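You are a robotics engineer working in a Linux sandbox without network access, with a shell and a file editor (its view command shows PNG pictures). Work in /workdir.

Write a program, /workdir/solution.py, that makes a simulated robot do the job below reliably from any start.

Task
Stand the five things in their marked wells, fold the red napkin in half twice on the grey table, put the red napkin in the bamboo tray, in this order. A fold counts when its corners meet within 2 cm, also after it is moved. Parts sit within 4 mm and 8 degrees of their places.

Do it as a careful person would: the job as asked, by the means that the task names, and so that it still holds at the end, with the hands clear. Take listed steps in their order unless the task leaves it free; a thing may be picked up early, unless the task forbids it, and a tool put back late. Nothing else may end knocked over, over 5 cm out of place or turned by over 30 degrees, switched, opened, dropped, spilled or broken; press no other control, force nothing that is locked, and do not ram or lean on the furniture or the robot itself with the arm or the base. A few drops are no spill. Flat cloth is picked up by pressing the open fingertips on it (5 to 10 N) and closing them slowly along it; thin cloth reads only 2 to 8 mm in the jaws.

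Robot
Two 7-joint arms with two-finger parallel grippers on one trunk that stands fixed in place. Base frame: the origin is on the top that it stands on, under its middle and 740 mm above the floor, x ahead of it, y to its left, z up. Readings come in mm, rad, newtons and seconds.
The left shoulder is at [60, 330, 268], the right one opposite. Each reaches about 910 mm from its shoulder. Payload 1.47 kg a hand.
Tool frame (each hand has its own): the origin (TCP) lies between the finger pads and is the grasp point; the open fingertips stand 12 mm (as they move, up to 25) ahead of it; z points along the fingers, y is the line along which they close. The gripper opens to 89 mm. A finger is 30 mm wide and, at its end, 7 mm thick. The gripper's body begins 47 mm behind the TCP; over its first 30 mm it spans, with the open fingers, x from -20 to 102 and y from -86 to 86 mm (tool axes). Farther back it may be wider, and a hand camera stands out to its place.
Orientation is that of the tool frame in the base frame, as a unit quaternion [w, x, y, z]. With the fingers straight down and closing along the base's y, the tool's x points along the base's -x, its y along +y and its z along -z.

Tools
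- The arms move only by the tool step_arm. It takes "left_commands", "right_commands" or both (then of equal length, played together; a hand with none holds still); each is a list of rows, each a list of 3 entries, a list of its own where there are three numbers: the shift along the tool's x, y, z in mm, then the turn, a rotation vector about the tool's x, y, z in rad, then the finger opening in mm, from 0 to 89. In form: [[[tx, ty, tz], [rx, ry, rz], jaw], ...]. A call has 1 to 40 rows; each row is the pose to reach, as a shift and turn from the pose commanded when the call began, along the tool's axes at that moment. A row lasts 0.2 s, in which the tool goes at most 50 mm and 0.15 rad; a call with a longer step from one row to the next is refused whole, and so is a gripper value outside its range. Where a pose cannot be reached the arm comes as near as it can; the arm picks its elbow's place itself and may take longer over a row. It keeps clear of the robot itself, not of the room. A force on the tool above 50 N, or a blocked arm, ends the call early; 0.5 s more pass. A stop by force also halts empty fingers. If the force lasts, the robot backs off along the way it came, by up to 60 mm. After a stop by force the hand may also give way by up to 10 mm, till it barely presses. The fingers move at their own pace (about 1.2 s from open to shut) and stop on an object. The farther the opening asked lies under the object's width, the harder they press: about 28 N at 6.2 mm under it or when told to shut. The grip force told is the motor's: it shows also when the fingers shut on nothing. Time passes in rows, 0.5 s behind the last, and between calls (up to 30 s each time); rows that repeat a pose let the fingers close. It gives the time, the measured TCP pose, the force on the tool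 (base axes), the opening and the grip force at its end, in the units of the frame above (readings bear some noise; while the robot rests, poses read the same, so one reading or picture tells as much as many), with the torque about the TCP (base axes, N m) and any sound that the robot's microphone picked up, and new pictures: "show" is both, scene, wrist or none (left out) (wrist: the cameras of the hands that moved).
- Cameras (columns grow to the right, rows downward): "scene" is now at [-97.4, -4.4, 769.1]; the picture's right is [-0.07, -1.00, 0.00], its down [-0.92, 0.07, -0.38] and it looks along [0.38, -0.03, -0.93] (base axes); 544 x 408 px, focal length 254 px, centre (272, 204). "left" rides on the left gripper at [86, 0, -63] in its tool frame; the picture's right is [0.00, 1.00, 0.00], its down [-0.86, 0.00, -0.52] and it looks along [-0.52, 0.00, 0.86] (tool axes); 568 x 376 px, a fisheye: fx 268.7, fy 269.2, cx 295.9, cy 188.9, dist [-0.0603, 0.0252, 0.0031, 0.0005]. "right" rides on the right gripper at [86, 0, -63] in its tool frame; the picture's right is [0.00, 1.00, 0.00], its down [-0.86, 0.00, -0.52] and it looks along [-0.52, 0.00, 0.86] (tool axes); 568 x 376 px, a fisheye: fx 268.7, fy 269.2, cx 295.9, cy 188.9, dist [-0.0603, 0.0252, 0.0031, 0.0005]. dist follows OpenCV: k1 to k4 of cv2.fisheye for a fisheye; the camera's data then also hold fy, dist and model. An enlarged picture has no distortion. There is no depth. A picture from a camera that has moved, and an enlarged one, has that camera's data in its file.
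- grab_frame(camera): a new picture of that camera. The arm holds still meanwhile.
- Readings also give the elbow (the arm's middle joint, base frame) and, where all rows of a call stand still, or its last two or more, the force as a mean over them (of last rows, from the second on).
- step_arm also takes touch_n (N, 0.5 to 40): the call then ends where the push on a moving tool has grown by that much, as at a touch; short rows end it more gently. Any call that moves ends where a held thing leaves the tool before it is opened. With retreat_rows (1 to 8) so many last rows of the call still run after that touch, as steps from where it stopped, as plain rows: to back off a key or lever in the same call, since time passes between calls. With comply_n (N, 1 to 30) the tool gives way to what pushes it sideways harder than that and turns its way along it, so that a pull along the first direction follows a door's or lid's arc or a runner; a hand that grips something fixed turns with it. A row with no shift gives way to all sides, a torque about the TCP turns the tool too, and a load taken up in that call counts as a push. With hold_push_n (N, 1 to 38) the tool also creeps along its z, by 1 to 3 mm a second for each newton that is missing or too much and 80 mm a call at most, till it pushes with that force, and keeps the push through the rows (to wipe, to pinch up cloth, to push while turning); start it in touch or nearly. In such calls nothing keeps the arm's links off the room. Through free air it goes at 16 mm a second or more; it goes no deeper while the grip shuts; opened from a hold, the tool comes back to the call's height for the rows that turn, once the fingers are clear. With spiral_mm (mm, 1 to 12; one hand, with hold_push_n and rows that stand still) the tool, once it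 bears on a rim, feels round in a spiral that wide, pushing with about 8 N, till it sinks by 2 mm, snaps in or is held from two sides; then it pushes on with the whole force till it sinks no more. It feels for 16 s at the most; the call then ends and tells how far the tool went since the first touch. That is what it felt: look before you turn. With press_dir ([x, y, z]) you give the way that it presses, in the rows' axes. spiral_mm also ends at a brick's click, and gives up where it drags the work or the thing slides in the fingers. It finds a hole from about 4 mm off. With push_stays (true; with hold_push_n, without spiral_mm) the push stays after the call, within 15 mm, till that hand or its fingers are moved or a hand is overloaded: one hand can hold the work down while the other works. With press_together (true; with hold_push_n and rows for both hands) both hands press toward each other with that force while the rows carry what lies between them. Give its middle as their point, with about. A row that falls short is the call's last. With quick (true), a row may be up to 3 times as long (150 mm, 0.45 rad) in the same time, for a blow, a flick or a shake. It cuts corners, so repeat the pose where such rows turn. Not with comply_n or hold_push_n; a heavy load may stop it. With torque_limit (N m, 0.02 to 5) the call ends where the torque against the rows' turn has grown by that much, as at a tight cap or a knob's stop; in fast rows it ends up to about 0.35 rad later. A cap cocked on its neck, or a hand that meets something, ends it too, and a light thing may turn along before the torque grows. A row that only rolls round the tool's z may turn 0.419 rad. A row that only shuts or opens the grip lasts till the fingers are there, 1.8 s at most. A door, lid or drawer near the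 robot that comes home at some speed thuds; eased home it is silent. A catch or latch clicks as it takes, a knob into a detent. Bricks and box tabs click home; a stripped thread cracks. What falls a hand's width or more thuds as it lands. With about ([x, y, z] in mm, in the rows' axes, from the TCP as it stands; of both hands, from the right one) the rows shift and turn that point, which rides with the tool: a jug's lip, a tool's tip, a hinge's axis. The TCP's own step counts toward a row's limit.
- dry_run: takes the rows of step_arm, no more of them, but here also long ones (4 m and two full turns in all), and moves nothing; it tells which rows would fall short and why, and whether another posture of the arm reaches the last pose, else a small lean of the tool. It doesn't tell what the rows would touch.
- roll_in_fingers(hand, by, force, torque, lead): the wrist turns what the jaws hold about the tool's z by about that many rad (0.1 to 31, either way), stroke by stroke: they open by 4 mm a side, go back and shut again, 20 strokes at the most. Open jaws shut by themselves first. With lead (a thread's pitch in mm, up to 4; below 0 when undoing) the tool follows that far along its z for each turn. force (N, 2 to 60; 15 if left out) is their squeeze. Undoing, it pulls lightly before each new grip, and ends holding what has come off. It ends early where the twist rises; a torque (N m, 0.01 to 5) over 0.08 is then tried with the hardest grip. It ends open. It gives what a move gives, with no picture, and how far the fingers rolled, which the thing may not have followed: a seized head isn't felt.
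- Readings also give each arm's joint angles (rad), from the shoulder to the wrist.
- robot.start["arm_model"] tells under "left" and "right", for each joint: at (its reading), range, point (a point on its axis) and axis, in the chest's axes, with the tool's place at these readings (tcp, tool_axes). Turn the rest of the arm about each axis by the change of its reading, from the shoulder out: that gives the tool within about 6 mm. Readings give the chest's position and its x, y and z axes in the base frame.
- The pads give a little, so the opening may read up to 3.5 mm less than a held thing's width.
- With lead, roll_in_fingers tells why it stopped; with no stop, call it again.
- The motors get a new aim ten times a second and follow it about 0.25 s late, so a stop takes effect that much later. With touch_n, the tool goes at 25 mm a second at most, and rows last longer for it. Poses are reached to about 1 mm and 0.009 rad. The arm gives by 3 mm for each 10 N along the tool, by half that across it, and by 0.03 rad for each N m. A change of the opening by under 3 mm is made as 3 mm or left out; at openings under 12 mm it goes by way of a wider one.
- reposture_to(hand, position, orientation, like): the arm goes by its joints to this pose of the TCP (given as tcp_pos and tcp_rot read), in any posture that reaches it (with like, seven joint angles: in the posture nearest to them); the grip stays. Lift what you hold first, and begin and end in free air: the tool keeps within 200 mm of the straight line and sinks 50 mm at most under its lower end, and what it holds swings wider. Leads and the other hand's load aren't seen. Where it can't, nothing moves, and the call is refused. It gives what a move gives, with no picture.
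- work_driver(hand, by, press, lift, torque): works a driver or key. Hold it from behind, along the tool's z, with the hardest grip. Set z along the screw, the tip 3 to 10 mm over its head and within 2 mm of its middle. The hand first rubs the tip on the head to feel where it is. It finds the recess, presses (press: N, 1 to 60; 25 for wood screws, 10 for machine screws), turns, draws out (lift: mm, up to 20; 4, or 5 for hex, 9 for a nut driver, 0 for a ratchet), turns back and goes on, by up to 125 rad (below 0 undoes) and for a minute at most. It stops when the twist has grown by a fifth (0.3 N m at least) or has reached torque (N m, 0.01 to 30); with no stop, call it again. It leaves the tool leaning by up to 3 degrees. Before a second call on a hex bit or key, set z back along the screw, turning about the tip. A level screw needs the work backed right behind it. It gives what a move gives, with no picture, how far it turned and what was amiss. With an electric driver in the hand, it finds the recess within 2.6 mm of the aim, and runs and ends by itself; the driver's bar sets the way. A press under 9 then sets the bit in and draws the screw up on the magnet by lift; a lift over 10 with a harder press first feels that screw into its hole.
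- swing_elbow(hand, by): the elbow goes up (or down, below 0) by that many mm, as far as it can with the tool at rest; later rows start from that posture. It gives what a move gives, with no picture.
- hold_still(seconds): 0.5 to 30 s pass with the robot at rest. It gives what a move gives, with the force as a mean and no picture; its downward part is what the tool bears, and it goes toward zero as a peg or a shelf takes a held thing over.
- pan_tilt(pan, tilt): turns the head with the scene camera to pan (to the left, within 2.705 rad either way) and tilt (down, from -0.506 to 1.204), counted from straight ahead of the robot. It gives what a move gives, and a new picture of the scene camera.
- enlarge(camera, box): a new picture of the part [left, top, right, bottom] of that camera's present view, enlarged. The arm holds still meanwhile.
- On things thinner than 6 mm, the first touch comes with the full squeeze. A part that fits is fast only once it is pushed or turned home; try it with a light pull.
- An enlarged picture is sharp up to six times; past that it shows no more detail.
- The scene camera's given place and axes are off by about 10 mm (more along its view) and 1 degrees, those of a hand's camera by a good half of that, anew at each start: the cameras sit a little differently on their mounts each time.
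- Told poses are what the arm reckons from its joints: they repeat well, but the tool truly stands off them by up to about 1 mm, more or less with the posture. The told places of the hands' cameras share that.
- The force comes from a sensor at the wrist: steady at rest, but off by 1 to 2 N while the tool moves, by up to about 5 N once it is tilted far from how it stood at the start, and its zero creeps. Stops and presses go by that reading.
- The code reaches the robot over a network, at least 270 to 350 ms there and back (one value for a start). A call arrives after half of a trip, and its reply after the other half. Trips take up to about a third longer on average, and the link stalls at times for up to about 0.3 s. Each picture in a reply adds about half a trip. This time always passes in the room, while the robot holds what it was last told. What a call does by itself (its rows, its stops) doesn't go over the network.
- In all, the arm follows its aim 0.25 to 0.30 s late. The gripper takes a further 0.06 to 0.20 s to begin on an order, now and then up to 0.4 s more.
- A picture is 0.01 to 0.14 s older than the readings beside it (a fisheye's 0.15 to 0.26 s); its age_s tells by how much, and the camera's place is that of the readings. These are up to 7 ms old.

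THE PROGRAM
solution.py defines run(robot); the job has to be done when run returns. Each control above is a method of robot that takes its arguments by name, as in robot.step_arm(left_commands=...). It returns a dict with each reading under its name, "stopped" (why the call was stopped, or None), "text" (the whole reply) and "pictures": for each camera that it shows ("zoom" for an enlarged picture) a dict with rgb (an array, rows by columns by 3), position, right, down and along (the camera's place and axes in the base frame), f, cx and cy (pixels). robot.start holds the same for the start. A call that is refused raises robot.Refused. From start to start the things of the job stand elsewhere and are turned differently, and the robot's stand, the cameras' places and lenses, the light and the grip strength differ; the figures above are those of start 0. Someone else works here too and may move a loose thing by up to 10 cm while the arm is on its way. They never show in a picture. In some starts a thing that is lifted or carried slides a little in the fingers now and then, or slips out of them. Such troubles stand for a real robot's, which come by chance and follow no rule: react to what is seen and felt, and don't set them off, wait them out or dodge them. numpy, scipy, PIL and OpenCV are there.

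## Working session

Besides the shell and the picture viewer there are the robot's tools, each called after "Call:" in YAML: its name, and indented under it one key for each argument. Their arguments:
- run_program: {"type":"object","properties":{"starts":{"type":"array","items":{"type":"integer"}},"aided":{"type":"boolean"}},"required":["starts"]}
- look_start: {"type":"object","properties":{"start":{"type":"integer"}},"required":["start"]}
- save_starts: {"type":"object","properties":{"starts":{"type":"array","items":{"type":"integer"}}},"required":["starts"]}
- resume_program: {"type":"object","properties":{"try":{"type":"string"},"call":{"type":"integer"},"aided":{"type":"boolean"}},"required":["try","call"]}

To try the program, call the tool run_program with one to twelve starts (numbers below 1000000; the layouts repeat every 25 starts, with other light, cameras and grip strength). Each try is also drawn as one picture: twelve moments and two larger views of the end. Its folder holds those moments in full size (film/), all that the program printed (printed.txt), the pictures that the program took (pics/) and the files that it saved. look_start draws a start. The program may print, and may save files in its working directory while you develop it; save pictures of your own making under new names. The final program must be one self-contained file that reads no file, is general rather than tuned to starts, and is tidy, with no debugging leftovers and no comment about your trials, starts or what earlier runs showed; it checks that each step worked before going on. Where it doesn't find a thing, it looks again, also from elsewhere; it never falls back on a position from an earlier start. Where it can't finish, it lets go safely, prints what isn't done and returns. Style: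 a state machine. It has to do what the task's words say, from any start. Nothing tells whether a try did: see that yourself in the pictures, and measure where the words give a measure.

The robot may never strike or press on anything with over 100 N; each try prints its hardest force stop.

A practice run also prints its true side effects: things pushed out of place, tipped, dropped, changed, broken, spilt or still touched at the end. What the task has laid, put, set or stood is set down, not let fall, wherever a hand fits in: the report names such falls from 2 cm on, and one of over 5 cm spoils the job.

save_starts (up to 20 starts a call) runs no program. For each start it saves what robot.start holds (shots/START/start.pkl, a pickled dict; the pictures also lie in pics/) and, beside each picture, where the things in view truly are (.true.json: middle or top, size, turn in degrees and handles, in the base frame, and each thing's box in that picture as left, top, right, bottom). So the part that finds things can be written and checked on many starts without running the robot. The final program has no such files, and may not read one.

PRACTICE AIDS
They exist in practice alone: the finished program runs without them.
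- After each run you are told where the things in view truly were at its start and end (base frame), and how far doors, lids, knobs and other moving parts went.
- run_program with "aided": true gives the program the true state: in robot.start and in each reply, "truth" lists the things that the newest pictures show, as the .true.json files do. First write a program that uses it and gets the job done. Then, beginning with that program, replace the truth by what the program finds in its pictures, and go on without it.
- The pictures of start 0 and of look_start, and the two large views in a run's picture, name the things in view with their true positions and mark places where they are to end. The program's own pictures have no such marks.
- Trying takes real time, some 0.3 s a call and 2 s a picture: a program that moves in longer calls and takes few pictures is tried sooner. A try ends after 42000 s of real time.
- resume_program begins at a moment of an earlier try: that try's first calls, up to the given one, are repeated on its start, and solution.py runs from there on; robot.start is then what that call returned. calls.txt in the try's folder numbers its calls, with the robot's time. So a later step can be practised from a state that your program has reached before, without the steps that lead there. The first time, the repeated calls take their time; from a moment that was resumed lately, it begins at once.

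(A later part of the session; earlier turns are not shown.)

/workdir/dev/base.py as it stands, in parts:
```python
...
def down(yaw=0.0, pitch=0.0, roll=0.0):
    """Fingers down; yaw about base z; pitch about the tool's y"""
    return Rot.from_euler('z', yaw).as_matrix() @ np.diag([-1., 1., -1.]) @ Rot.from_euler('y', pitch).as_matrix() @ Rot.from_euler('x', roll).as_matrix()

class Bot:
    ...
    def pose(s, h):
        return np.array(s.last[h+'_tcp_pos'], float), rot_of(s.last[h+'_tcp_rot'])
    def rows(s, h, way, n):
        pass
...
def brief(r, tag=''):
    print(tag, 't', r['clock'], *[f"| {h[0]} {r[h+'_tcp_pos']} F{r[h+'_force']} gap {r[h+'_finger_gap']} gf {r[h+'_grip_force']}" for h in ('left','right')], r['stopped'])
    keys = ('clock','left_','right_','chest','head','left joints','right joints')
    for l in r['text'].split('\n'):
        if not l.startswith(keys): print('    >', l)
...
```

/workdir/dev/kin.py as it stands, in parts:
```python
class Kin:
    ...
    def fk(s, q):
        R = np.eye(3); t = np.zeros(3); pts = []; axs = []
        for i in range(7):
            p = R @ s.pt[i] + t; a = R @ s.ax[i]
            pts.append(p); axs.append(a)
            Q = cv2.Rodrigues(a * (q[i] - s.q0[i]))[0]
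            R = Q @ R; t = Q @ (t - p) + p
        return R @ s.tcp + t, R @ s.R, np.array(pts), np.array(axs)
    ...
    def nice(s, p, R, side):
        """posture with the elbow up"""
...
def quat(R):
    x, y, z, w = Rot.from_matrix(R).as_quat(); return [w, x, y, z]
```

View /workdir/pics/m.png

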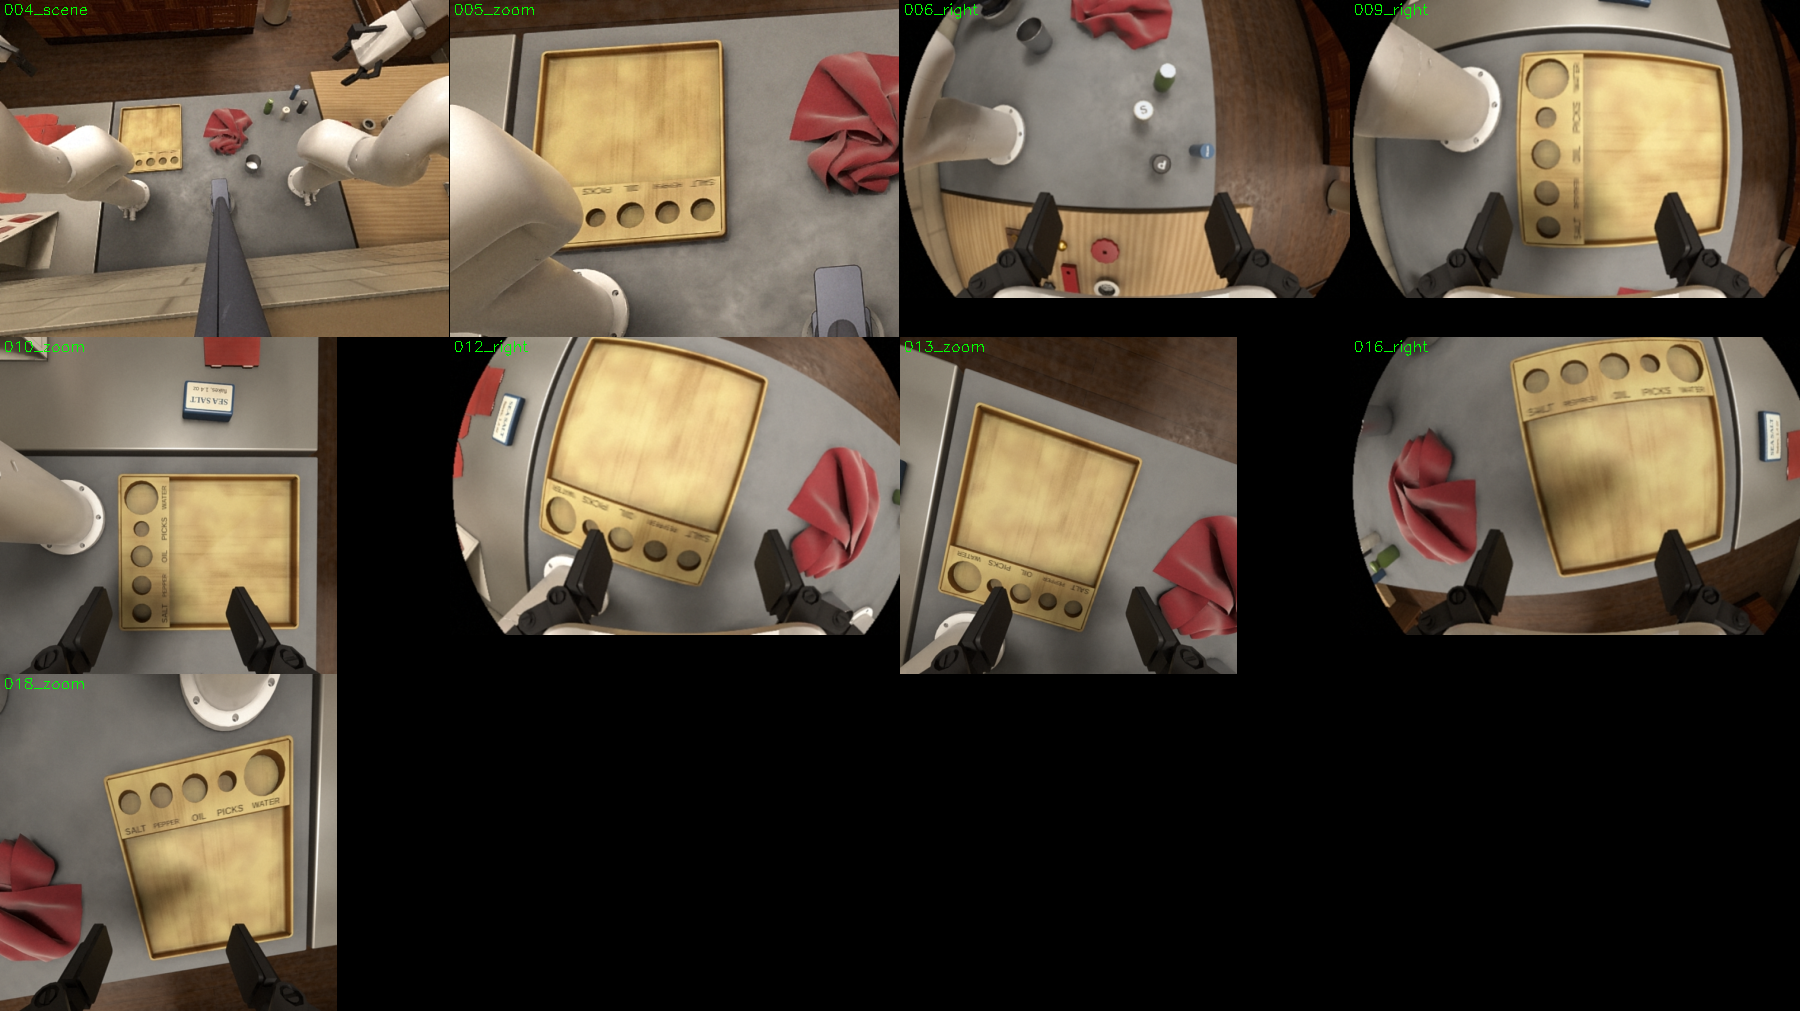

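```bash
cd /workdir; cat > dev/e4.py <<'E'
import time, sys
def run(robot):
    sys.stdout = open('log.txt','w')
    b = Bot(robot); pi = np.pi; t0=time.time()
    ch = np.array(robot.start['chest position'])
    K = {h: Kin(robot.start['arm_model'][h], ch) for h in ('left','right')}
    def rep(h, p, R, q=None):
        q = K[h].nice(np.array(p, float), R, h) if q is None else q
        try:
            b.last = robot.reposture_to(hand=h, position=list(p), orientation=quat(R), like=q.tolist())
            print('want', q.round(2), 'got', b.last[h+'_joint angles'], round(time.time()-t0)); brief(b.last)
        except robot.Refused as e: print('refused', e)
    def dry(h,p,R,jaw,zs):
        p0,R0=b.pose(h); v=Rot.from_matrix(R0.T@R).as_rotvec().tolist()
        return robot.dry_run(**{h+'_commands':[[(R0.T@(np.array([p[0],p[1],z])-p0)).tolist(),v,jaw] for z in zs]})['text'].replace('right hand would fall short','').replace('the arm would meet','')[:110]
    q=np.array([0,-0.1,-0.8,2.0,0,1.3,-2.0]); p,R,_,_=K['left'].fk(q); print(p)
    rep('left', p, R, q)
    rep('right', [260,250,120], down(-pi/2,.54))
    robot.grab_frame(camera='scene')
    for y in (270,320,365,415):
        for yaw,pitch in ((-pi/2,.54),(-pi/2,.3),(-pi/2+.35,.54),(-pi/2-.35,.54)):
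            print(y,round(yaw,2),pitch,dry('right',(190,y),down(yaw,pitch),70 if y==415 else 45,(110,80,55)))
    print(time.time()-t0, b.last['clock'])
    rep('right', [260,-150,150], down(0.3,.54))
    for p in ((89,-233),(142,-229),(157,-276)):
        for yaw,pitch in ((0,.54),(0.5,.54),(-.5,.54),(0,.8),(0.5,.8),(-.5,.8),(-1.,.54),(-1.5,.54)):
            print(p,yaw,pitch,dry('right',p,down(yaw,pitch),50,(130,90,50)))
    print(time.time()-t0)
    sys.stdout.flush()
E
cat dev/base.py dev/kin.py dev/e4.py > solution.py
```

```text
(no output)
```

Call:
run_program:
  starts: [3]

```text
start 3: the program ran to its end; ended at 27 s after 44 calls; force stops 0; side effects: none; picture: runs/007_start3/film.png
truly, at the start (base frame, mm): salt shaker middle [305.0, -242.0, 32.0], turned -105.0 degrees; pepper shaker middle [420.0, -136.0, 32.0], turned -98.0 degrees; oil cruet middle [434.0, -238.0, 38.0], turned -70.0 degrees; toothpick case middle [164.0, -179.0, 36.0], turned 111.0 degrees; water cup middle [248.0, -344.0, 36.0], turned -140.0 degrees; red napkin middle [308.0, -49.0, 18.0], its own corners [[294.0, -97.0, 1.0], [199.0, -58.0, 10.0], [226.0, 35.0, 1.0], [438.0, -57.0, 1.0]], 32% lying open; grey table top [154.0, 35.0, 0.0], turned -90.0 degrees; taste tray top [341.0, 320.0, 5.0], turned 90.0 degrees; hand grip middle [285.0, -510.0, 6.0], turned 90.0 degrees; bamboo tray middle [301.0, 320.0, 10.0], turned 90.0 degrees; cap nut middle [195.0, -505.0, 9.0], turned -90.0 degrees; seed catcher middle [285.0, -605.0, 10.0], turned 90.0 degrees; crossbar middle [205.0, -635.0, 9.0], turned 90.0 degrees
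truly, at the end (base frame, mm): salt shaker middle [305.0, -242.0, 32.0], turned -105.0 degrees; pepper shaker middle [420.0, -136.0, 32.0], turned -98.0 degrees; oil cruet middle [434.0, -238.0, 38.0], turned -70.0 degrees; toothpick case middle [164.0, -179.0, 36.0], turned 111.0 degrees; water cup middle [248.0, -344.0, 36.0], turned -140.0 degrees; red napkin middle [308.0, -49.0, 18.0], its own corners [[294.0, -97.0, 1.0], [199.0, -58.0, 10.0], [226.0, 35.0, 1.0], [438.0, -57.0, 1.0]], 32% lying open; grey table top [154.0, 35.0, 0.0], turned -90.0 degrees; taste tray top [341.0, 320.0, 5.0], turned 90.0 degrees; red mailer left inner wall middle [345.0, 674.0, 2.0], turned to 0.0 degrees (shut 90.0, open 0.0); sea salt tin middle [301.0, 575.0, 9.0], turned 176.0 degrees; red mailer left wall top middle [345.0, 707.0, 2.0], turned to 0.0 degrees (shut 90.0, open 0.0); red mailer left outer wall middle [345.0, 741.0, 2.0], turned to -0.0 degrees (shut 90.0, open 0.0); red mailer left front ear middle [426.0, 752.0, 2.0], turned to -0.0 degrees (shut 90.0, open 0.0); red mailer middle [345.0, 860.0, 2.0], turned 90.0 degrees; red mailer front wall middle [427.0, 860.0, 2.0], turned to 0.0 degrees (shut 90.0, open 0.0); cap nut middle [195.0, -505.0, 9.0], turned -90.0 degrees
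truly, parts that move: red mailer left inner wall turns from 90 (shut) to 0 (open) degrees: 0 at the start, 0 to 0 on the way, 0 at the end; red mailer left wall top turns from 90 (shut) to 0 (open) degrees: 0 at the start, 0 to 0 on the way, 0 at the end; red mailer left outer wall turns from 90 (shut) to 0 (open) degrees: -0 at the start, -0 to -0 on the way, -0 at the end; red mailer left front ear turns from 90 (shut) to 0 (open) degrees: -0 at the start, -0 to -0 on the way, -0 at the end; red mailer front wall turns from 90 (shut) to 0 (open) degrees: 0 at the start, 0 to 0 on the way, 0 at the end
```

```bash
cd /workdir; d=$(ls -d runs/* | tail -1); cat $d/log.txt; tail -1 $d/calls.txt
```

```text
[363.17484876 640.14888325 263.67872911]
want [ 0.  -0.1 -0.8  2.   0.   1.3 -2. ] got [-0.01, -0.096, -0.799, 1.995, 0.009, 1.307, -2.004] 8
 t 1.7 | l [360.8, 642.3, 263.8] F[-0.1, 0.5, 0.0] gap 88.8 gf 0.0 | r [422.1, -326.7, 251.7] F[-0.1, 0.1, 0.1] gap 88.8 gf 0.1 None
want [ 1.26  0.38 -0.01  2.06  0.72  0.25 -0.98] got [1.239, 0.382, 0.014, 2.056, 0.712, 0.246, -0.977] 33
 t 7.0 | l [362.9, 640.3, 263.7] F[0.3, 0.2, -0.1] gap 88.8 gf 0.1 | r [259.7, 249.8, 119.5] F[-0.8, 0.2, -0.6] gap 88.8 gf 0.0 None
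270 -1.57 0.54 every row is in reach
270 -1.57 0.3 every row is in reach
270 -1.22 0.54 every row is in reach
270 -1.92 0.54 every row is in reach
320 -1.57 0.54 : row 1, 2, 3 (row 1:  the robot's body; short by 11.0 mm and 0.0 rad; no clear posture reaches the last pose 
320 -1.57 0.3 : row 1, 2, 3 (row 1:  the robot's body; short by 16.0 mm and 0.035 rad; no clear posture reaches the last pos
320 -1.22 0.54 : row 2, 3 (row 2:  the robot's body; short by 20.0 mm and 0.0 rad; no clear posture reaches the last pose fro
320 -1.92 0.54 : row 1, 2, 3 (row 1:  the robot's body; short by 26.0 mm and 0.087 rad; no clear posture reaches the last pos
365 -1.57 0.54 : row 1, 2, 3 (row 1:  the robot's body; short by 38.0 mm and 0.0 rad; no clear posture reaches the last pose 
365 -1.57 0.3 : row 1, 2, 3 (row 1:  the robot's body; short by 41.0 mm and 0.07 rad; no clear posture reaches the last pose
365 -1.22 0.54 : row 1, 2, 3 (row 1:  the robot's body; short by 14.0 mm and 0.035 rad; no clear posture reaches the last pos
365 -1.92 0.54 : row 1, 2, 3 (row 1:  the robot's body; short by 51.0 mm and 0.14 rad; no clear posture reaches the last pose
415 -1.57 0.54 : row 1, 2, 3 (row 1:  the robot's body; short by 66.0 mm and 0.0 rad; no clear posture reaches the last pose 
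415 -1.57 0.3 : row 1, 2, 3 (row 1:  the robot's body; short by 63.0 mm and 0.07 rad; another posture of the arm reaches the
415 -1.22 0.54 : row 1, 2, 3 (row 1:  the robot's body; short by 38.0 mm and 0.07 rad; no clear posture reaches the last pose
415 -1.92 0.54 : row 1, 2, 3 (row 1:  the robot's body; short by 81.0 mm and 0.157 rad; no clear posture reaches the last pos
62.41134452819824 7.0
want [ 0.61 -0.14 -0.01  2.42  0.16  1.38 -2.91] got [0.6, -0.14, -0.002, 2.424, 0.157, 1.375, -2.911] 70
 t 17.4 | l [363.0, 640.2, 263.7] F[0.2, 0.1, 0.3] gap 88.8 gf 0.0 | r [259.8, -150.3, 149.7] F[-1.4, 0.0, 2.3] gap 88.8 gf 0.0 None
(89, -233) 0 0.54 : row 1, 2, 3 (row 1:  the robot's body; short by 27.0 mm and 0.035 rad; no clear posture reaches the last pos
(89, -233) 0.5 0.54 : row 1, 2, 3 (row 1:  the robot's body; short by 12.0 mm and 0.017 rad; no clear posture reaches the last pos
(89, -233) -0.5 0.54 : row 1, 2, 3 (row 1:  the robot's body; short by 41.0 mm and 0.175 rad; no clear posture reaches the last pos
(89, -233) 0 0.8 : row 1, 2, 3 (row 1:  the robot's body; short by 24.0 mm and 0.052 rad; no clear posture reaches the last pos
(89, -233) 0.5 0.8 : row 1, 2, 3 (row 1:  the robot's body; short by 12.0 mm and 0.017 rad; no clear posture reaches the last pos
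(89, -233) -0.5 0.8 : row 1, 2, 3 (row 1:  the robot's body; short by 35.0 mm and 0.157 rad; no clear posture reaches the last pos
(89, -233) -1.0 0.54 : row 1, 2, 3 (row 1:  the robot's body; short by 60.0 mm and 0.419 rad; no clear posture reaches the last pos
(89, -233) -1.5 0.54 : row 1, 2, 3 (row 1:  the robot's body; short by 71.0 mm and 0.663 rad; no clear posture reaches the last pos
(142, -229) 0 0.54 every row is in reach
(142, -229) 0.5 0.54 every row is in reach
(142, -229) -0.5 0.54 : row 2, 3 (row 2:  the robot's body; short by 33.0 mm and 0.017 rad; no clear posture reaches the last pose f
(142, -229) 0 0.8 every row is in reach
(142, -229) 0.5 0.8 every row is in reach
(142, -229) -0.5 0.8 : row 2, 3 (row 2:  the robot's body; short by 7.0 mm and 0.0 rad; no clear posture reaches the last pose from
(142, -229) -1.0 0.54 : row 1, 2, 3 (row 1:  the robot's body; short by 23.0 mm and 0.209 rad; no clear posture reaches the last pos
(142, -229) -1.5 0.54 : row 1, 2, 3 (row 1:  the robot's body; short by 32.0 mm and 0.401 rad; no clear posture reaches the last pos
(157, -276) 0 0.54 : row 2, 3 (row 2:  the robot's body; short by 19.0 mm and 0.0 rad; no clear posture reaches the last pose fro
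(157, -276) 0.5 0.54 : row 1, 2, 3 (row 1:  the robot's body; short by 10.0 mm and 0.017 rad; no clear posture reaches the last pos
(157, -276) -0.5 0.54 : row 1, 2, 3 (row 1:  the robot's body; short by 13.0 mm and 0.052 rad; no clear posture reaches the last pos
(157, -276) 0 0.8 : row 3 (row 3:  the robot's body; short by 43.0 mm and 0.0 rad; no clear posture reaches the last pose from h
(157, -276) 0.5 0.8 every row is in reach
(157, -276) -0.5 0.8 : row 1, 2, 3 (row 1:  the robot's body; short by 13.0 mm and 0.07 rad; no clear posture reaches the last pose
(157, -276) -1.0 0.54 : row 1, 2, 3 (row 1:  the robot's body; short by 23.0 mm and 0.175 rad; no clear posture reaches the last pos
(157, -276) -1.5 0.54 : row 1, 2, 3 (row 1:  the robot's body; short by 44.0 mm and 0.471 rad; no clear posture reaches the last pos
99.3439393043518
44 27.1 s dry_run
```

```bash
cd /workdir; cat > dev/e5.py <<'E'
import time, sys, re
def run(robot):
    sys.stdout = open('log.txt','w')
    b = Bot(robot); pi = np.pi; t0=time.time()
    ch = np.array(robot.start['chest position'])
    K = {h: Kin(robot.start['arm_model'][h], ch) for h in ('left','right')}
    def rep(h, p, R, q=None):
        q = K[h].nice(np.array(p, float), R, h) if q is None else q
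        try:
            b.last = robot.reposture_to(hand=h, position=list(p), orientation=quat(R), like=q.tolist())
        except robot.Refused as e: print('refused', e)
    def sweep(h,p,yaw0,pitch,jaw,z,sg,n=15):
        p0,R0=b.pose(h); rows=[]
        for i in range(n):
            R=down(yaw0+sg*0.2*i,pitch); v=Rot.from_matrix(R0.T@R).as_rotvec().tolist()
            rows.append([(R0.T@(np.array([p[0],p[1],z])-p0)).tolist(),v,jaw])
        t=robot.dry_run(**{h+'_commands':rows})['text']
        m=re.search(r'short: row ([\d, ]+)',t); bad=[int(x) for x in m.group(1).replace(',',' ').split()] if m else []
        why=re.search(r'\(row \d+: ([^;]*)',t)
        return ''.join('.' if i+1 in bad else 'O' for i in range(n)), (why.group(1)[-14:] if why else ''), t
    q=np.array([0,-0.1,-0.8,2.0,0,1.3,-2.0]); p,R,_,_=K['left'].fk(q)
    rep('left', p, R, q)
    rep('right', [270,300,90], down(-pi/2,0))
    print(b.last['right_joint angles'])
    first=True
    for y,jaw in ((275,40),(320,44),(363,34),(363,68),(412,68)):
        for pitch in (-.5,-.25,0,.25,.5):
            a=sweep('right',(188,y),-pi/2,pitch,jaw,62,-1); c=sweep('right',(188,y),-pi/2,pitch,jaw,62,1)
            if first: print(a[2]); first=False
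            print(y,jaw,f'{pitch:5}',a[0][::-1],'|',c[0],a[1],'/',c[1])
    print(time.time()-t0, b.last['clock'])
    for p in ((89,-233),(157,-276),(180,-304)):
        rad=np.arctan2(p[1]+330,p[0]-60)
        for pitch,yaw0 in ((-.8,rad+pi),(-.5,rad+pi),(.5,rad+.5),(.8,rad+.5),(.5,rad-.5),(.8,rad-.5)):
            if pitch in (-.8,.5): rep('right', [60+230*np.cos(rad),-330+230*np.sin(rad),130], down(yaw0,pitch))
            a=sweep('right',p,yaw0,pitch,44,52,-1,8); c=sweep('right',p,yaw0,pitch,44,52,1,8)
            print(p,round(yaw0-rad,2),f'{pitch:5}',a[0][::-1],'|',c[0],a[1],'/',c[1])
        rep('right', [330,-150,150], down(rad-.5,.5))
    print(time.time()-t0)
    sys.stdout.flush()
E
sed -i 's/for p in ((89,-233),(157,-276),(180,-304)):/for p in ((89,-233),(157,-276)):/' dev/e5.py
cat dev/base.py dev/kin.py dev/e5.py > solution.py
```

```text
(no output)
```

Call:
run_program:
  starts: [7]

```text
start 7: the program ran to its end; ended at 73 s after 84 calls; force stops 0; side effects: none; picture: runs/008_start7/film.png
truly, at the start (base frame, mm): salt shaker middle [355.0, -298.0, 32.0], turned 17.0 degrees; pepper shaker middle [384.0, -381.0, 32.0], turned 168.0 degrees; oil cruet middle [393.0, -236.0, 38.0], turned 55.0 degrees; toothpick case middle [455.0, -361.0, 36.0], turned 88.0 degrees; water cup middle [139.0, -132.0, 36.0], turned 132.0 degrees; red napkin middle [291.0, -56.0, 18.0], its own corners [[255.0, -86.0, 1.0], [198.0, 1.0, 20.0], [290.0, 53.0, 1.0], [357.0, -121.0, 1.0]], 31% lying open; grey table top [153.0, -15.0, 0.0], turned -90.0 degrees; taste tray top [341.0, 270.0, 5.0], turned 90.0 degrees; hand grip middle [285.0, -560.0, 6.0], turned 90.0 degrees; cap nut middle [195.0, -555.0, 9.0], turned -90.0 degrees
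truly, at the end (base frame, mm): salt shaker middle [355.0, -298.0, 32.0], turned 17.0 degrees; pepper shaker middle [384.0, -381.0, 32.0], turned 168.0 degrees; oil cruet middle [393.0, -236.0, 38.0], turned 55.0 degrees; toothpick case middle [455.0, -361.0, 36.0], turned 88.0 degrees; water cup middle [139.0, -132.0, 36.0], turned 132.0 degrees; red napkin middle [291.0, -56.0, 18.0], its own corners [[255.0, -86.0, 1.0], [198.0, 1.0, 20.0], [290.0, 53.0, 1.0], [357.0, -121.0, 1.0]], 31% lying open; grey table top [153.0, -15.0, 0.0], turned -90.0 degrees; taste tray top [341.0, 270.0, 5.0], turned 90.0 degrees; red mailer left inner wall middle [345.0, 624.0, 2.0], turned to 0.0 degrees (shut 90.0, open 0.0); red mailer left wall top middle [345.0, 657.0, 2.0], turned to 0.0 degrees (shut 90.0, open 0.0); red mailer left outer wall middle [345.0, 691.0, 2.0], turned to -0.0 degrees (shut 90.0, open 0.0); red mailer left front ear middle [426.0, 702.0, 2.0], turned to -0.0 degrees (shut 90.0, open 0.0); sea salt tin middle [301.0, 525.0, 9.0], turned 176.0 degrees; red mailer middle [345.0, 810.0, 2.0], turned 90.0 degrees; red mailer front wall middle [427.0, 810.0, 2.0], turned to 0.0 degrees (shut 90.0, open 0.0); red mailer lid middle [180.0, 810.0, 2.0], turned to -0.0 degrees (shut 90.0, open 0.0)
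truly, parts that move: red mailer left back ear turns from 90 (shut) to 0 (open) degrees: 0 at the start, 0 to 0 on the way, 0 at the end; red mailer front wall turns from 90 (shut) to 0 (open) degrees: 0 at the start, 0 to 0 on the way, 0 at the end; red mailer left lid wing turns from 90 (shut) to 0 (open) degrees: 0 at the start, 0 to 0 on the way, 0 at the end; red mailer back wall turns from 90 (shut) to 0 (open) degrees: -0 at the start, -0 to -0 on the way, -0 at the end; red mailer lid turns from 90 (shut) to 0 (open) degrees: -0 at the start, -0 to -0 on the way, -0 at the end; red mailer right front ear turns from 90 (shut) to 0 (open) degrees: -0 at the start, -0 to -0 on the way, -0 at the end; red mailer left inner wall turns from 90 (shut) to 0 (open) degrees: 0 at the start, 0 to 0 on the way, 0 at the end; red mailer left wall top turns from 90 (shut) to 0 (open) degrees: 0 at the start, 0 to 0 on the way, 0 at the end
```

```bash
cd /workdir; d=$(ls -d runs/* | tail -1); cat $d/log.txt; tail -1 $d/calls.txt
```

```text
[1.218, 0.82, 0.049, 1.239, -0.042, 1.084, -0.298]
right hand would fall short: row 1, 2, 3, 4, 5, 6, 7, 8, 9, 10, 11, 12, 13, 14, 15 (row 1: the arm would meet the robot's body; short by 29.0 mm and 0.157 rad; another posture of the arm reaches the last pose)
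275 40  -0.5 ............... | ............... e robot's body / e robot's body
275 40 -0.25 ............... | ............... e robot's body / e robot's body
275 40     0 ..............O | OOO............ e robot's body / e robot's body
275 40  0.25 ..............O | OOOO........... e robot's body / e robot's body
275 40   0.5 .............OO | OOOOOOOOOOOO... e robot's body / m is stretched
320 44  -0.5 ..OOO.......... | ............... m is stretched / m is stretched
320 44 -0.25 ............... | ............... e robot's body / e robot's body
320 44     0 ............... | ............... e robot's body / e robot's body
320 44  0.25 ............... | ............... e robot's body / e robot's body
320 44   0.5 ............... | ............... e robot's body / e robot's body
363 34  -0.5 ............... | ............... m is stretched / m is stretched
363 34 -0.25 ...O........... | ............... m is stretched / m is stretched
363 34     0 ............... | ............... e robot's body / e robot's body
363 34  0.25 ............... | ............... e robot's body / e robot's body
363 34   0.5 ............... | ......OO....... e robot's body / e robot's body
363 68  -0.5 ............... | ............... m is stretched / m is stretched
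363 68 -0.25 ...O........... | ............... m is stretched / m is stretched
363 68     0 ............... | ............... e robot's body / e robot's body
363 68  0.25 ............... | ............... e robot's body / e robot's body
363 68   0.5 ............... | ......OO....... e robot's body / e robot's body
412 68  -0.5 ............... | ............... m is stretched / m is stretched
412 68 -0.25 ............... | ............... m is stretched / m is stretched
412 68     0 ............... | ............... m is stretched / m is stretched
412 68  0.25 ............... | ............... e robot's body / e robot's body
412 68   0.5 ............... | ............... e robot's body / e robot's body
129.7006676197052 6.6
(89, -233) 3.14  -0.8 ......OO | OOO..... e robot's body / e robot's body
(89, -233) 3.14  -0.5 ......OO | OOO..... e robot's body / e robot's body
(89, -233) 0.5   0.5 ........ | ........ e robot's body / e robot's body
(89, -233) 0.5   0.8 ...OOOOO | O....... e robot's body / e robot's body
(89, -233) -0.5   0.5 ........ | ........ e robot's body / e robot's body
(89, -233) -0.5   0.8 ........ | ..OOOO.. e robot's body / e robot's body
(157, -276) 3.14  -0.8 .....OOO | OOO..... e robot's body / e robot's body
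(157, -276) 3.14  -0.5 .....OOO | OOO..... e robot's body / e robot's body
(157, -276) 0.5   0.5 ........ | ........ e robot's body / e robot's body
(157, -276) 0.5   0.8 ...OOOOO | O....... e robot's body / e robot's body
(157, -276) -0.5   0.5 ........ | ........ e robot's body / e robot's body
(157, -276) -0.5   0.8 ........ | ..OOOO.. e robot's body / e robot's body
289.4967200756073
84 72.7 s reposture_to
```

```bash
cd /workdir; cat > dev/e6.py <<'E'
import time, sys, re
def run(robot):
    sys.stdout = open('log.txt','w')
    b = Bot(robot); pi = np.pi; t0=time.time()
    ch = np.array(robot.start['chest position'])
    K = {h: Kin(robot.start['arm_model'][h], ch) for h in ('left','right')}
    def rep(h, p, R, q=None):
        q = K[h].nice(np.array(p, float), R, h) if q is None else q
        try:
            b.last = robot.reposture_to(hand=h, position=list(p), orientation=quat(R), like=q.tolist())
        except robot.Refused as e: print('refused', e)
    def probe(h,y,yaw,pitch,z,xs=(188,)):
        p0,R0=b.pose(h); R=down(yaw,pitch); v=Rot.from_matrix(R0.T@R).as_rotvec().tolist()
        rows=[[(R0.T@(np.array(p)-p0)).tolist(),v,40] for p in ([270,250,z],[260,y,z],[160,y,z])]
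        t=robot.dry_run(**{h+'_commands':rows})['text']
        m=re.search(r'\(row (\d+): ([^;]*); short by ([\d.]+) mm and ([\d.]+)',t)
        if not m: return '  ok  '
        w=m.group(2); c='B' if 'body' in w else 'A' if 'other' in w else 'S' if 'stret' in w else 'J' if 'joint' in w else '?'
        return f"{m.group(1)}{c}{float(m.group(3)):3.0f}{'r' if float(m.group(4))>0.02 else ' '}"
    q=np.array([0,-0.1,-0.8,2.0,0,1.3,-2.0]); p,R,_,_=K['left'].fk(q)
    rep('left', p, R, q)
    rep('right', [270,250,90], down(-pi/2,0))
    k=int(round(robot.start['left_tcp_pos'][0]))
    y={463:320,390:363,446:412}[k]
    yaws=np.arange(-2.8,2.81,0.4)
    print(y,'    ',' '.join(f'{a:6.1f}' for a in yaws))
    for pitch in (-.8,-.5,-.25,0,.25,.5,.8):
        print(f'{pitch:8}',' '.join(probe('right',y,-pi/2+a,pitch,66) for a in yaws))
    print(time.time()-t0)
    sys.stdout.flush()
E
sed -i 's/y={463:320,390:363,446:412}\[k\]/y=320 if k>455 else 363 if k<400 else 412/' dev/e6.py
cat dev/base.py dev/kin.py dev/e6.py > solution.py
```

```text
(no output)
```

Call:
run_program:
  starts: [0,1,3]

```text
start 0: the program ran to its end; ended at 43 s after 107 calls; force stops 0; side effects: none; picture: runs/009_start0/film.png
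truly, at the start (base frame, mm): salt shaker middle [89.0, -233.0, 32.0], turned -155.0 degrees; pepper shaker middle [356.0, -372.0, 32.0], turned -31.0 degrees; oil cruet middle [430.0, -299.0, 38.0], turned -31.0 degrees; toothpick case middle [225.0, -190.0, 36.0], turned 85.0 degrees; water cup middle [337.0, -213.0, 36.0], turned -119.0 degrees; red napkin middle [321.0, -45.0, 18.0], its own corners [[302.0, -93.0, 1.0], [224.0, -34.0, 17.0], [289.0, 75.0, 1.0], [430.0, -140.0, 3.0]], 32% lying open; grey table top [153.0, -15.0, 0.0], turned -90.0 degrees; taste tray top [341.0, 270.0, 5.0], turned 90.0 degrees; hand grip middle [285.0, -560.0, 6.0], turned 90.0 degrees; bamboo tray middle [301.0, 270.0, 10.0], turned 90.0 degrees; seed catcher middle [285.0, -655.0, 10.0], turned 90.0 degrees; cap nut middle [195.0, -555.0, 9.0], turned -90.0 degrees
truly, at the end (base frame, mm): salt shaker middle [89.0, -233.0, 32.0], turned -155.0 degrees; pepper shaker middle [356.0, -372.0, 32.0], turned -31.0 degrees; oil cruet middle [430.0, -299.0, 38.0], turned -31.0 degrees; toothpick case middle [225.0, -190.0, 36.0], turned 85.0 degrees; water cup middle [337.0, -213.0, 36.0], turned -119.0 degrees; red napkin middle [321.0, -45.0, 18.0], its own corners [[302.0, -93.0, 1.0], [224.0, -34.0, 17.0], [289.0, 75.0, 1.0], [430.0, -140.0, 3.0]], 32% lying open; grey table top [153.0, -15.0, 0.0], turned -90.0 degrees; taste tray top [341.0, 270.0, 5.0], turned 90.0 degrees; bamboo tray middle [301.0, 270.0, 10.0], turned 90.0 degrees; red mailer left inner wall middle [345.0, 624.0, 2.0], turned to 0.0 degrees (shut 90.0, open 0.0); red mailer left wall top middle [345.0, 657.0, 2.0], turned to 0.0 degrees (shut 90.0, open 0.0); red mailer left outer wall middle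 [345.0, 691.0, 2.0], turned to -0.0 degrees (shut 90.0, open 0.0); red mailer left front ear middle [426.0, 702.0, 2.0], turned to -0.0 degrees (shut 90.0, open 0.0); sea salt tin middle [301.0, 525.0, 9.0], turned 176.0 degrees; red mailer middle [345.0, 810.0, 2.0], turned 90.0 degrees; red mailer front wall middle [427.0, 810.0, 2.0], turned to 0.0 degrees (shut 90.0, open 0.0)
truly, parts that move: red mailer left inner wall turns from 90 (shut) to 0 (open) degrees: 0 at the start, 0 to 0 on the way, 0 at the end; red mailer left front ear turns from 90 (shut) to 0 (open) degrees: -0 at the start, -0 to -0 on the way, -0 at the end; red mailer left lid wing turns from 90 (shut) to 0 (open) degrees: 0 at the start, 0 to 0 on the way, 0 at the end; red mailer back wall turns from 90 (shut) to 0 (open) degrees: -0 at the start, -0 to -0 on the way, -0 at the end; red mailer lid turns from 90 (shut) to 0 (open) degrees: -0 at the start, -0 to -0 on the way, -0 at the end; red mailer tuck flap turns from 90 (shut) to 0 (open) degrees: -0 at the start, -0 to -0 on the way, -0 at the end; red mailer left wall top turns from 90 (shut) to 0 (open) degrees: 0 at the start, 0 to 0 on the way, 0 at the end; red mailer left outer wall turns from 90 (shut) to 0 (open) degrees: -0 at the start, -0 to -0 on the way, -0 at the end

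start 1: the program ran to its end; ended at 46 s after 107 calls; force stops 0; side effects: none; picture: runs/009_start1/film.png
truly, at the start (base frame, mm): salt shaker middle [380.0, -248.0, 32.0], turned -126.0 degrees; pepper shaker middle [379.0, -371.0, 32.0], turned 136.0 degrees; oil cruet middle [308.0, -409.0, 38.0], turned -138.0 degrees; toothpick case middle [303.0, -322.0, 36.0], turned -84.0 degrees; water cup middle [202.0, -228.0, 36.0], turned -104.0 degrees; red napkin middle [281.0, -71.0, 18.0], its own corners [[257.0, -121.0, 1.0], [161.0, -75.0, 22.0], [219.0, 52.0, 1.0], [417.0, -102.0, 1.0]], 37% lying open; grey table top [153.0, -15.0, 0.0], turned -90.0 degrees; taste tray top [341.0, 270.0, 5.0], turned 90.0 degrees; hand grip middle [285.0, -560.0, 6.0], turned 90.0 degrees; bamboo tray middle [301.0, 270.0, 10.0], turned 90.0 degrees; seed catcher middle [285.0, -655.0, 10.0], turned 90.0 degrees; cap nut middle [195.0, -555.0, 9.0], turned -90.0 degrees; juice cup middle [285.0, -745.0, 20.0], turned 90.0 degrees; crossbar middle [205.0, -685.0, 9.0], turned 90.0 degrees
truly, at the end (base frame, mm): salt shaker middle [380.0, -248.0, 32.0], turned -126.0 degrees; pepper shaker middle [379.0, -371.0, 32.0], turned 136.0 degrees; oil cruet middle [308.0, -409.0, 38.0], turned -138.0 degrees; toothpick case middle [303.0, -322.0, 36.0], turned -84.0 degrees; water cup middle [202.0, -228.0, 36.0], turned -104.0 degrees; red napkin middle [281.0, -71.0, 18.0], its own corners [[257.0, -121.0, 1.0], [161.0, -75.0, 22.0], [219.0, 52.0, 1.0], [417.0, -102.0, 1.0]], 37% lying open; grey table top [153.0, -15.0, 0.0], turned -90.0 degrees; taste tray top [341.0, 270.0, 5.0], turned 90.0 degrees; bamboo tray middle [301.0, 270.0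, 10.0], turned 90.0 degrees; red mailer left inner wall middle [345.0, 624.0, 2.0], turned to 0.0 degrees (shut 90.0, open 0.0); red mailer left wall top middle [345.0, 657.0, 2.0], turned to 0.0 degrees (shut 90.0, open 0.0); red mailer left outer wall middle [345.0, 691.0, 2.0], turned to -0.0 degrees (shut 90.0, open 0.0); red mailer left front ear middle [426.0, 702.0, 2.0], turned to -0.0 degrees (shut 90.0, open 0.0); sea salt tin middle [301.0, 525.0, 9.0], turned 176.0 degrees; red mailer middle [345.0, 810.0, 2.0], turned 90.0 degrees; red mailer front wall middle [427.0, 810.0, 2.0], turned to 0.0 degrees (shut 90.0, open 0.0)
truly, parts that move: red mailer left wall top turns from 90 (shut) to 0 (open) degrees: 0 at the start, 0 to 0 on the way, 0 at the end; red mailer left inner wall turns from 90 (shut) to 0 (open) degrees: 0 at the start, 0 to 0 on the way, 0 at the end; red mailer left outer wall turns from 90 (shut) to 0 (open) degrees: -0 at the start, -0 to -0 on the way, -0 at the end; red mailer left front ear turns from 90 (shut) to 0 (open) degrees: -0 at the start, -0 to -0 on the way, -0 at the end; red mailer front wall turns from 90 (shut) to 0 (open) degrees: 0 at the start, 0 to 0 on the way, 0 at the end

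start 3: the program ran to its end; ended at 50 s after 107 calls; force stops 0; side effects: none; picture: runs/009_start3/film.png
truly, at the start (base frame, mm): salt shaker middle [305.0, -242.0, 32.0], turned -105.0 degrees; pepper shaker middle [420.0, -136.0, 32.0], turned -98.0 degrees; oil cruet middle [434.0, -238.0, 38.0], turned -70.0 degrees; toothpick case middle [164.0, -179.0, 36.0], turned 111.0 degrees; water cup middle [248.0, -344.0, 36.0], turned -140.0 degrees; red napkin middle [308.0, -49.0, 18.0], its own corners [[294.0, -97.0, 1.0], [199.0, -58.0, 10.0], [226.0, 35.0, 1.0], [438.0, -57.0, 1.0]], 32% lying open; grey table top [154.0, 35.0, 0.0], turned -90.0 degrees; taste tray top [341.0, 320.0, 5.0], turned 90.0 degrees; hand grip middle [285.0, -510.0, 6.0], turned 90.0 degrees; bamboo tray middle [301.0, 320.0, 10.0], turned 90.0 degrees; cap nut middle [195.0, -505.0, 9.0], turned -90.0 degrees; seed catcher middle [285.0, -605.0, 10.0], turned 90.0 degrees; crossbar middle [205.0, -635.0, 9.0], turned 90.0 degrees
truly, at the end (base frame, mm): salt shaker middle [305.0, -242.0, 32.0], turned -105.0 degrees; pepper shaker middle [420.0, -136.0, 32.0], turned -98.0 degrees; oil cruet middle [434.0, -238.0, 38.0], turned -70.0 degrees; toothpick case middle [164.0, -179.0, 36.0], turned 111.0 degrees; water cup middle [248.0, -344.0, 36.0], turned -140.0 degrees; red napkin middle [308.0, -49.0, 18.0], its own corners [[294.0, -97.0, 1.0], [199.0, -58.0, 10.0], [226.0, 35.0, 1.0], [438.0, -57.0, 1.0]], 32% lying open; grey table top [154.0, 35.0, 0.0], turned -90.0 degrees; taste tray top [341.0, 320.0, 5.0], turned 90.0 degrees; bamboo tray middle [301.0, 320.0, 10.0], turned 90.0 degrees; red mailer left inner wall middle [345.0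, 674.0, 2.0], turned to 0.0 degrees (shut 90.0, open 0.0); sea salt tin middle [301.0, 575.0, 9.0], turned 176.0 degrees; red mailer left wall top middle [345.0, 707.0, 2.0], turned to 0.0 degrees (shut 90.0, open 0.0); red mailer left outer wall middle [345.0, 741.0, 2.0], turned to -0.0 degrees (shut 90.0, open 0.0); red mailer left front ear middle [426.0, 752.0, 2.0], turned to -0.0 degrees (shut 90.0, open 0.0); red mailer middle [345.0, 860.0, 2.0], turned 90.0 degrees; red mailer front wall middle [427.0, 860.0, 2.0], turned to 0.0 degrees (shut 90.0, open 0.0)
truly, parts that move: red mailer left inner wall turns from 90 (shut) to 0 (open) degrees: 0 at the start, 0 to 0 on the way, 0 at the end; red mailer left wall top turns from 90 (shut) to 0 (open) degrees: 0 at the start, 0 to 0 on the way, 0 at the end; red mailer left outer wall turns from 90 (shut) to 0 (open) degrees: -0 at the start, -0 to -0 on the way, -0 at the end; red mailer left front ear turns from 90 (shut) to 0 (open) degrees: -0 at the start, -0 to -0 on the way, -0 at the end; red mailer front wall turns from 90 (shut) to 0 (open) degrees: 0 at the start, 0 to 0 on the way, 0 at the end
```

```bash
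cd /workdir; for d in $(ls -d runs/* | tail -3); do cat $d/log.txt; done
```

```text
320        -2.8   -2.4   -2.0   -1.6   -1.2   -0.8   -0.4   -0.0    0.4    0.8    1.2    1.6    2.0    2.4    2.8
    -0.8 3B 39  3B 28  3B  6  2S 36  1S  9r 1S 11r 1S 11r 1S 11r 1S  8r 1A  7r 1A  9r 1A 10r 1A 11r 1A 10r 3B 64 
    -0.5 3B 39  3B 28  3B  6    ok   2S 48  1S  2r 1S  4r 1S  3r 2S 60  2S 24  2A 71r 1A  1r 2A 19  3A 71  3B 65 
   -0.25 3B 39  3B 26  3B  8  3B  6  3B 12  2S 15  2S 23  2S 20  2S  7  3A 61  3B 92  3B100  3B 61  3B 46  3B 63 
       0 3A 44  3A 36  3A 33  3A 29  3A 28  3A 31  3B 54  3B 60  3B 40  3B 32  3B 76  3B 82  3B 56  3B 32  3B 56 
    0.25 2S  9  3A 44  3A 56  3A 67  3A 56  3A 53  3B 63  3B 56  3B 39  3B 29  3B 53  3B 54  3B 40  2S 17  2J 23 
     0.5 2S 65  2S 35  2A 69  1A  1r 2A 31  3A 76  3B 67  3B 46  3B 39  3B 25  3A 25  3A 24  2S 54  1S  2r 1S  6r
     0.8 1A 12r 1A 12r 1A 11r 1A  9r 1A  3r 2A  3  3B 67  3B 43  3B 39  3B 25    ok   2S 46  1S  4r 1S  8r 1S 11r
249.0109453201294
363        -2.8   -2.4   -2.0   -1.6   -1.2   -0.8   -0.4   -0.0    0.4    0.8    1.2    1.6    2.0    2.4    2.8
    -0.8 3B 40  3B 35  3B 24  2S 81  1S 10r 1S 11r 1S 12r 1S 11r 1S  8r 1A  7r 1A  9r 1A 10r 1A 11r 1A 10r 3B 72 
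    -0.5 3B 40  3B 35  3B 24  2S 43  2S 92  1S  2r 1S  4r 1S  3r 2S103  2S 67  2A112r 1A  1r 2A 57  3A 82  3B 64 
   -0.25 3B 50  3B 35  3B 22  2S 17  2S 40  2S 59  2S 66  2S 63  2S 50  2S 29  2S  5  3B 99  3B 92  3A 43  3B 51 
       0 3B 57  3A 36  3A 33  3A 33  3A 32  3A 29  3A 28  3B 56  3B 56  3B 32  3B 43  3B 81  3B 76  3B 37  3B 29 
    0.25 2S 53  2S 34  2S  9  3A 67  3A 67  3A 44  3A 47  3B 60  3B 47  3B 33  3B 32  2S 21  2S 45  2S 61  2J 67 
     0.5 2S108  2A 76  2A104  1A  1r 2A 69  3A 89  3B 63  3B 60  3B 40  3B 33  3B 21  2S 50  2S 98  1S  3r 1S  6r
     0.8 1A 12r 1A 13r 1A 11r 1A  9r 1A  3r 2A 40  3B 72  3B 58  3B 40  3B 33  3B 21  2S 92  1S  4r 1S  8r 1S 11r
263.54468846321106
412        -2.8   -2.4   -2.0   -1.6   -1.2   -0.8   -0.4   -0.0    0.4    0.8    1.2    1.6    2.0    2.4    2.8
    -0.8 3B 40  3B 14  2S 42  2S130  1S  9r 1S 11r 1S 11r 1S 11r 1S  8r 1A  7r 1A  9r 1A 10r 1A 11r 2A 68  3A 53 
    -0.5 3B 41  3B 20  2S 38  2S 92  2S141  1S  3r 1S  4r 1S  3r 2S153  2S122  2A162r 1A  1r 2A105  3A 86  3A 40 
   -0.25 3B 41  2S 15  2S 40  2S 68  2S 92  2S109  2S117  2S113  2S101  2S 80  2S 56  2S 30  2S  8  3B 68  3A 34 
       0 2S 48  2S 48  2S 47  2S 48  2S 48  2S 48  2S 48  2S 48  2S 48  2S 48  2S 48  2S 48  2S 48  2S 48  2J 48 
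    0.25 2S103  2S 83  2S 60  2S 34  2S 11  3A 50  3A 30  3A 36  3B 40  2S 18  2S 45  2S 71  2S 95  2S111  2J117 
     0.5 2S158  2S122  2A160  1A  1r 2A115  2A 10  3A 50  3B 45  3B 40  3B 15  2S 46  2S100  2S147  1S  2r 1S  6r
     0.8 1A 12r 1A 12r 1A 11r 1A  9r 1A  3r 2A 86  3A 65  3B 55  3B 36  3B 14  2S 52  2S141  1S  4r 1S  8r 1S 11r
267.005252122879
```

```bash
cd /workdir; python3 - <<'E'
import pickle,cv2,numpy as np
ims=[]
for s,t in ((3,'t4z'),(10,'t4z'),(15,'t3z')):
    p=pickle.load(open(f'runs/006_start{s}/pics.pkl','rb'))[t]; ims.append(p['rgb']); print({k:v for k,v in p.items() if k not in('rgb','truth')})
o=[]
for s in (3,10,15):
    p=pickle.load(open(f'runs/006_start{s}/pics.pkl','rb'))['over']; o.append(p['rgb'])
cv2.imwrite('pics/a.png',np.vstack([np.hstack(ims),np.hstack(o)])[:,:,::-1])
E
```

```text
{'position': array([201.4, 312.1, 227.6]), 'right': array([1.0e+00, 3.0e-04, 8.9e-03]), 'down': array([ 3.0e-04, -1.0e+00,  2.9e-03]), 'along': array([ 0.0089, -0.0029, -1.    ]), 'f': 260.1, 'cx': 286.0, 'cy': 363.4, 'age_s': 0.192, 'tcp': (array([201.6, 270.7, 129. ]), array([[-0.00635478,  0.99995502,  0.00704154],
       [ 0.85715685,  0.00182036,  0.51505225],
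       [ 0.51501626,  0.00930875, -0.85712986]]))}
{'position': array([200. , 310.5, 228.1]), 'right': array([ 1.    ,  0.0049, -0.0014]), 'down': array([ 0.0049, -1.    ,  0.0055]), 'along': array([-0.0014, -0.0055, -1.    ]), 'f': 260.1, 'cx': 286.0, 'cy': 363.4, 'age_s': 0.237, 'tcp': (array([200.9, 268.8, 129.4]), array([[-1.36358225e-03,  9.99999000e-01, -3.76160621e-04],
       [ 8.58562606e-01,  1.36358225e-03,  5.12706926e-01],
       [ 5.12706926e-01,  3.76160621e-04, -8.58563607e-01]]))}
{'position': array([268. , 212.6, 255.9]), 'right': array([ 0.2023,  0.9793, -0.0019]), 'down': array([ 0.9521, -0.1962,  0.2344]), 'along': array([ 0.2291, -0.0493, -0.9721]), 'f': 260.1, 'cx': 286.0, 'cy': 363.4, 'age_s': 0.243, 'tcp': (array([329.5, 199.9, 169.7]), array([[-0.93435113,  0.20097149, -0.29427611],
       [ 0.19250945,  0.97959343,  0.05776524],
       [ 0.29988011, -0.00267791, -0.95397314]]))}
```

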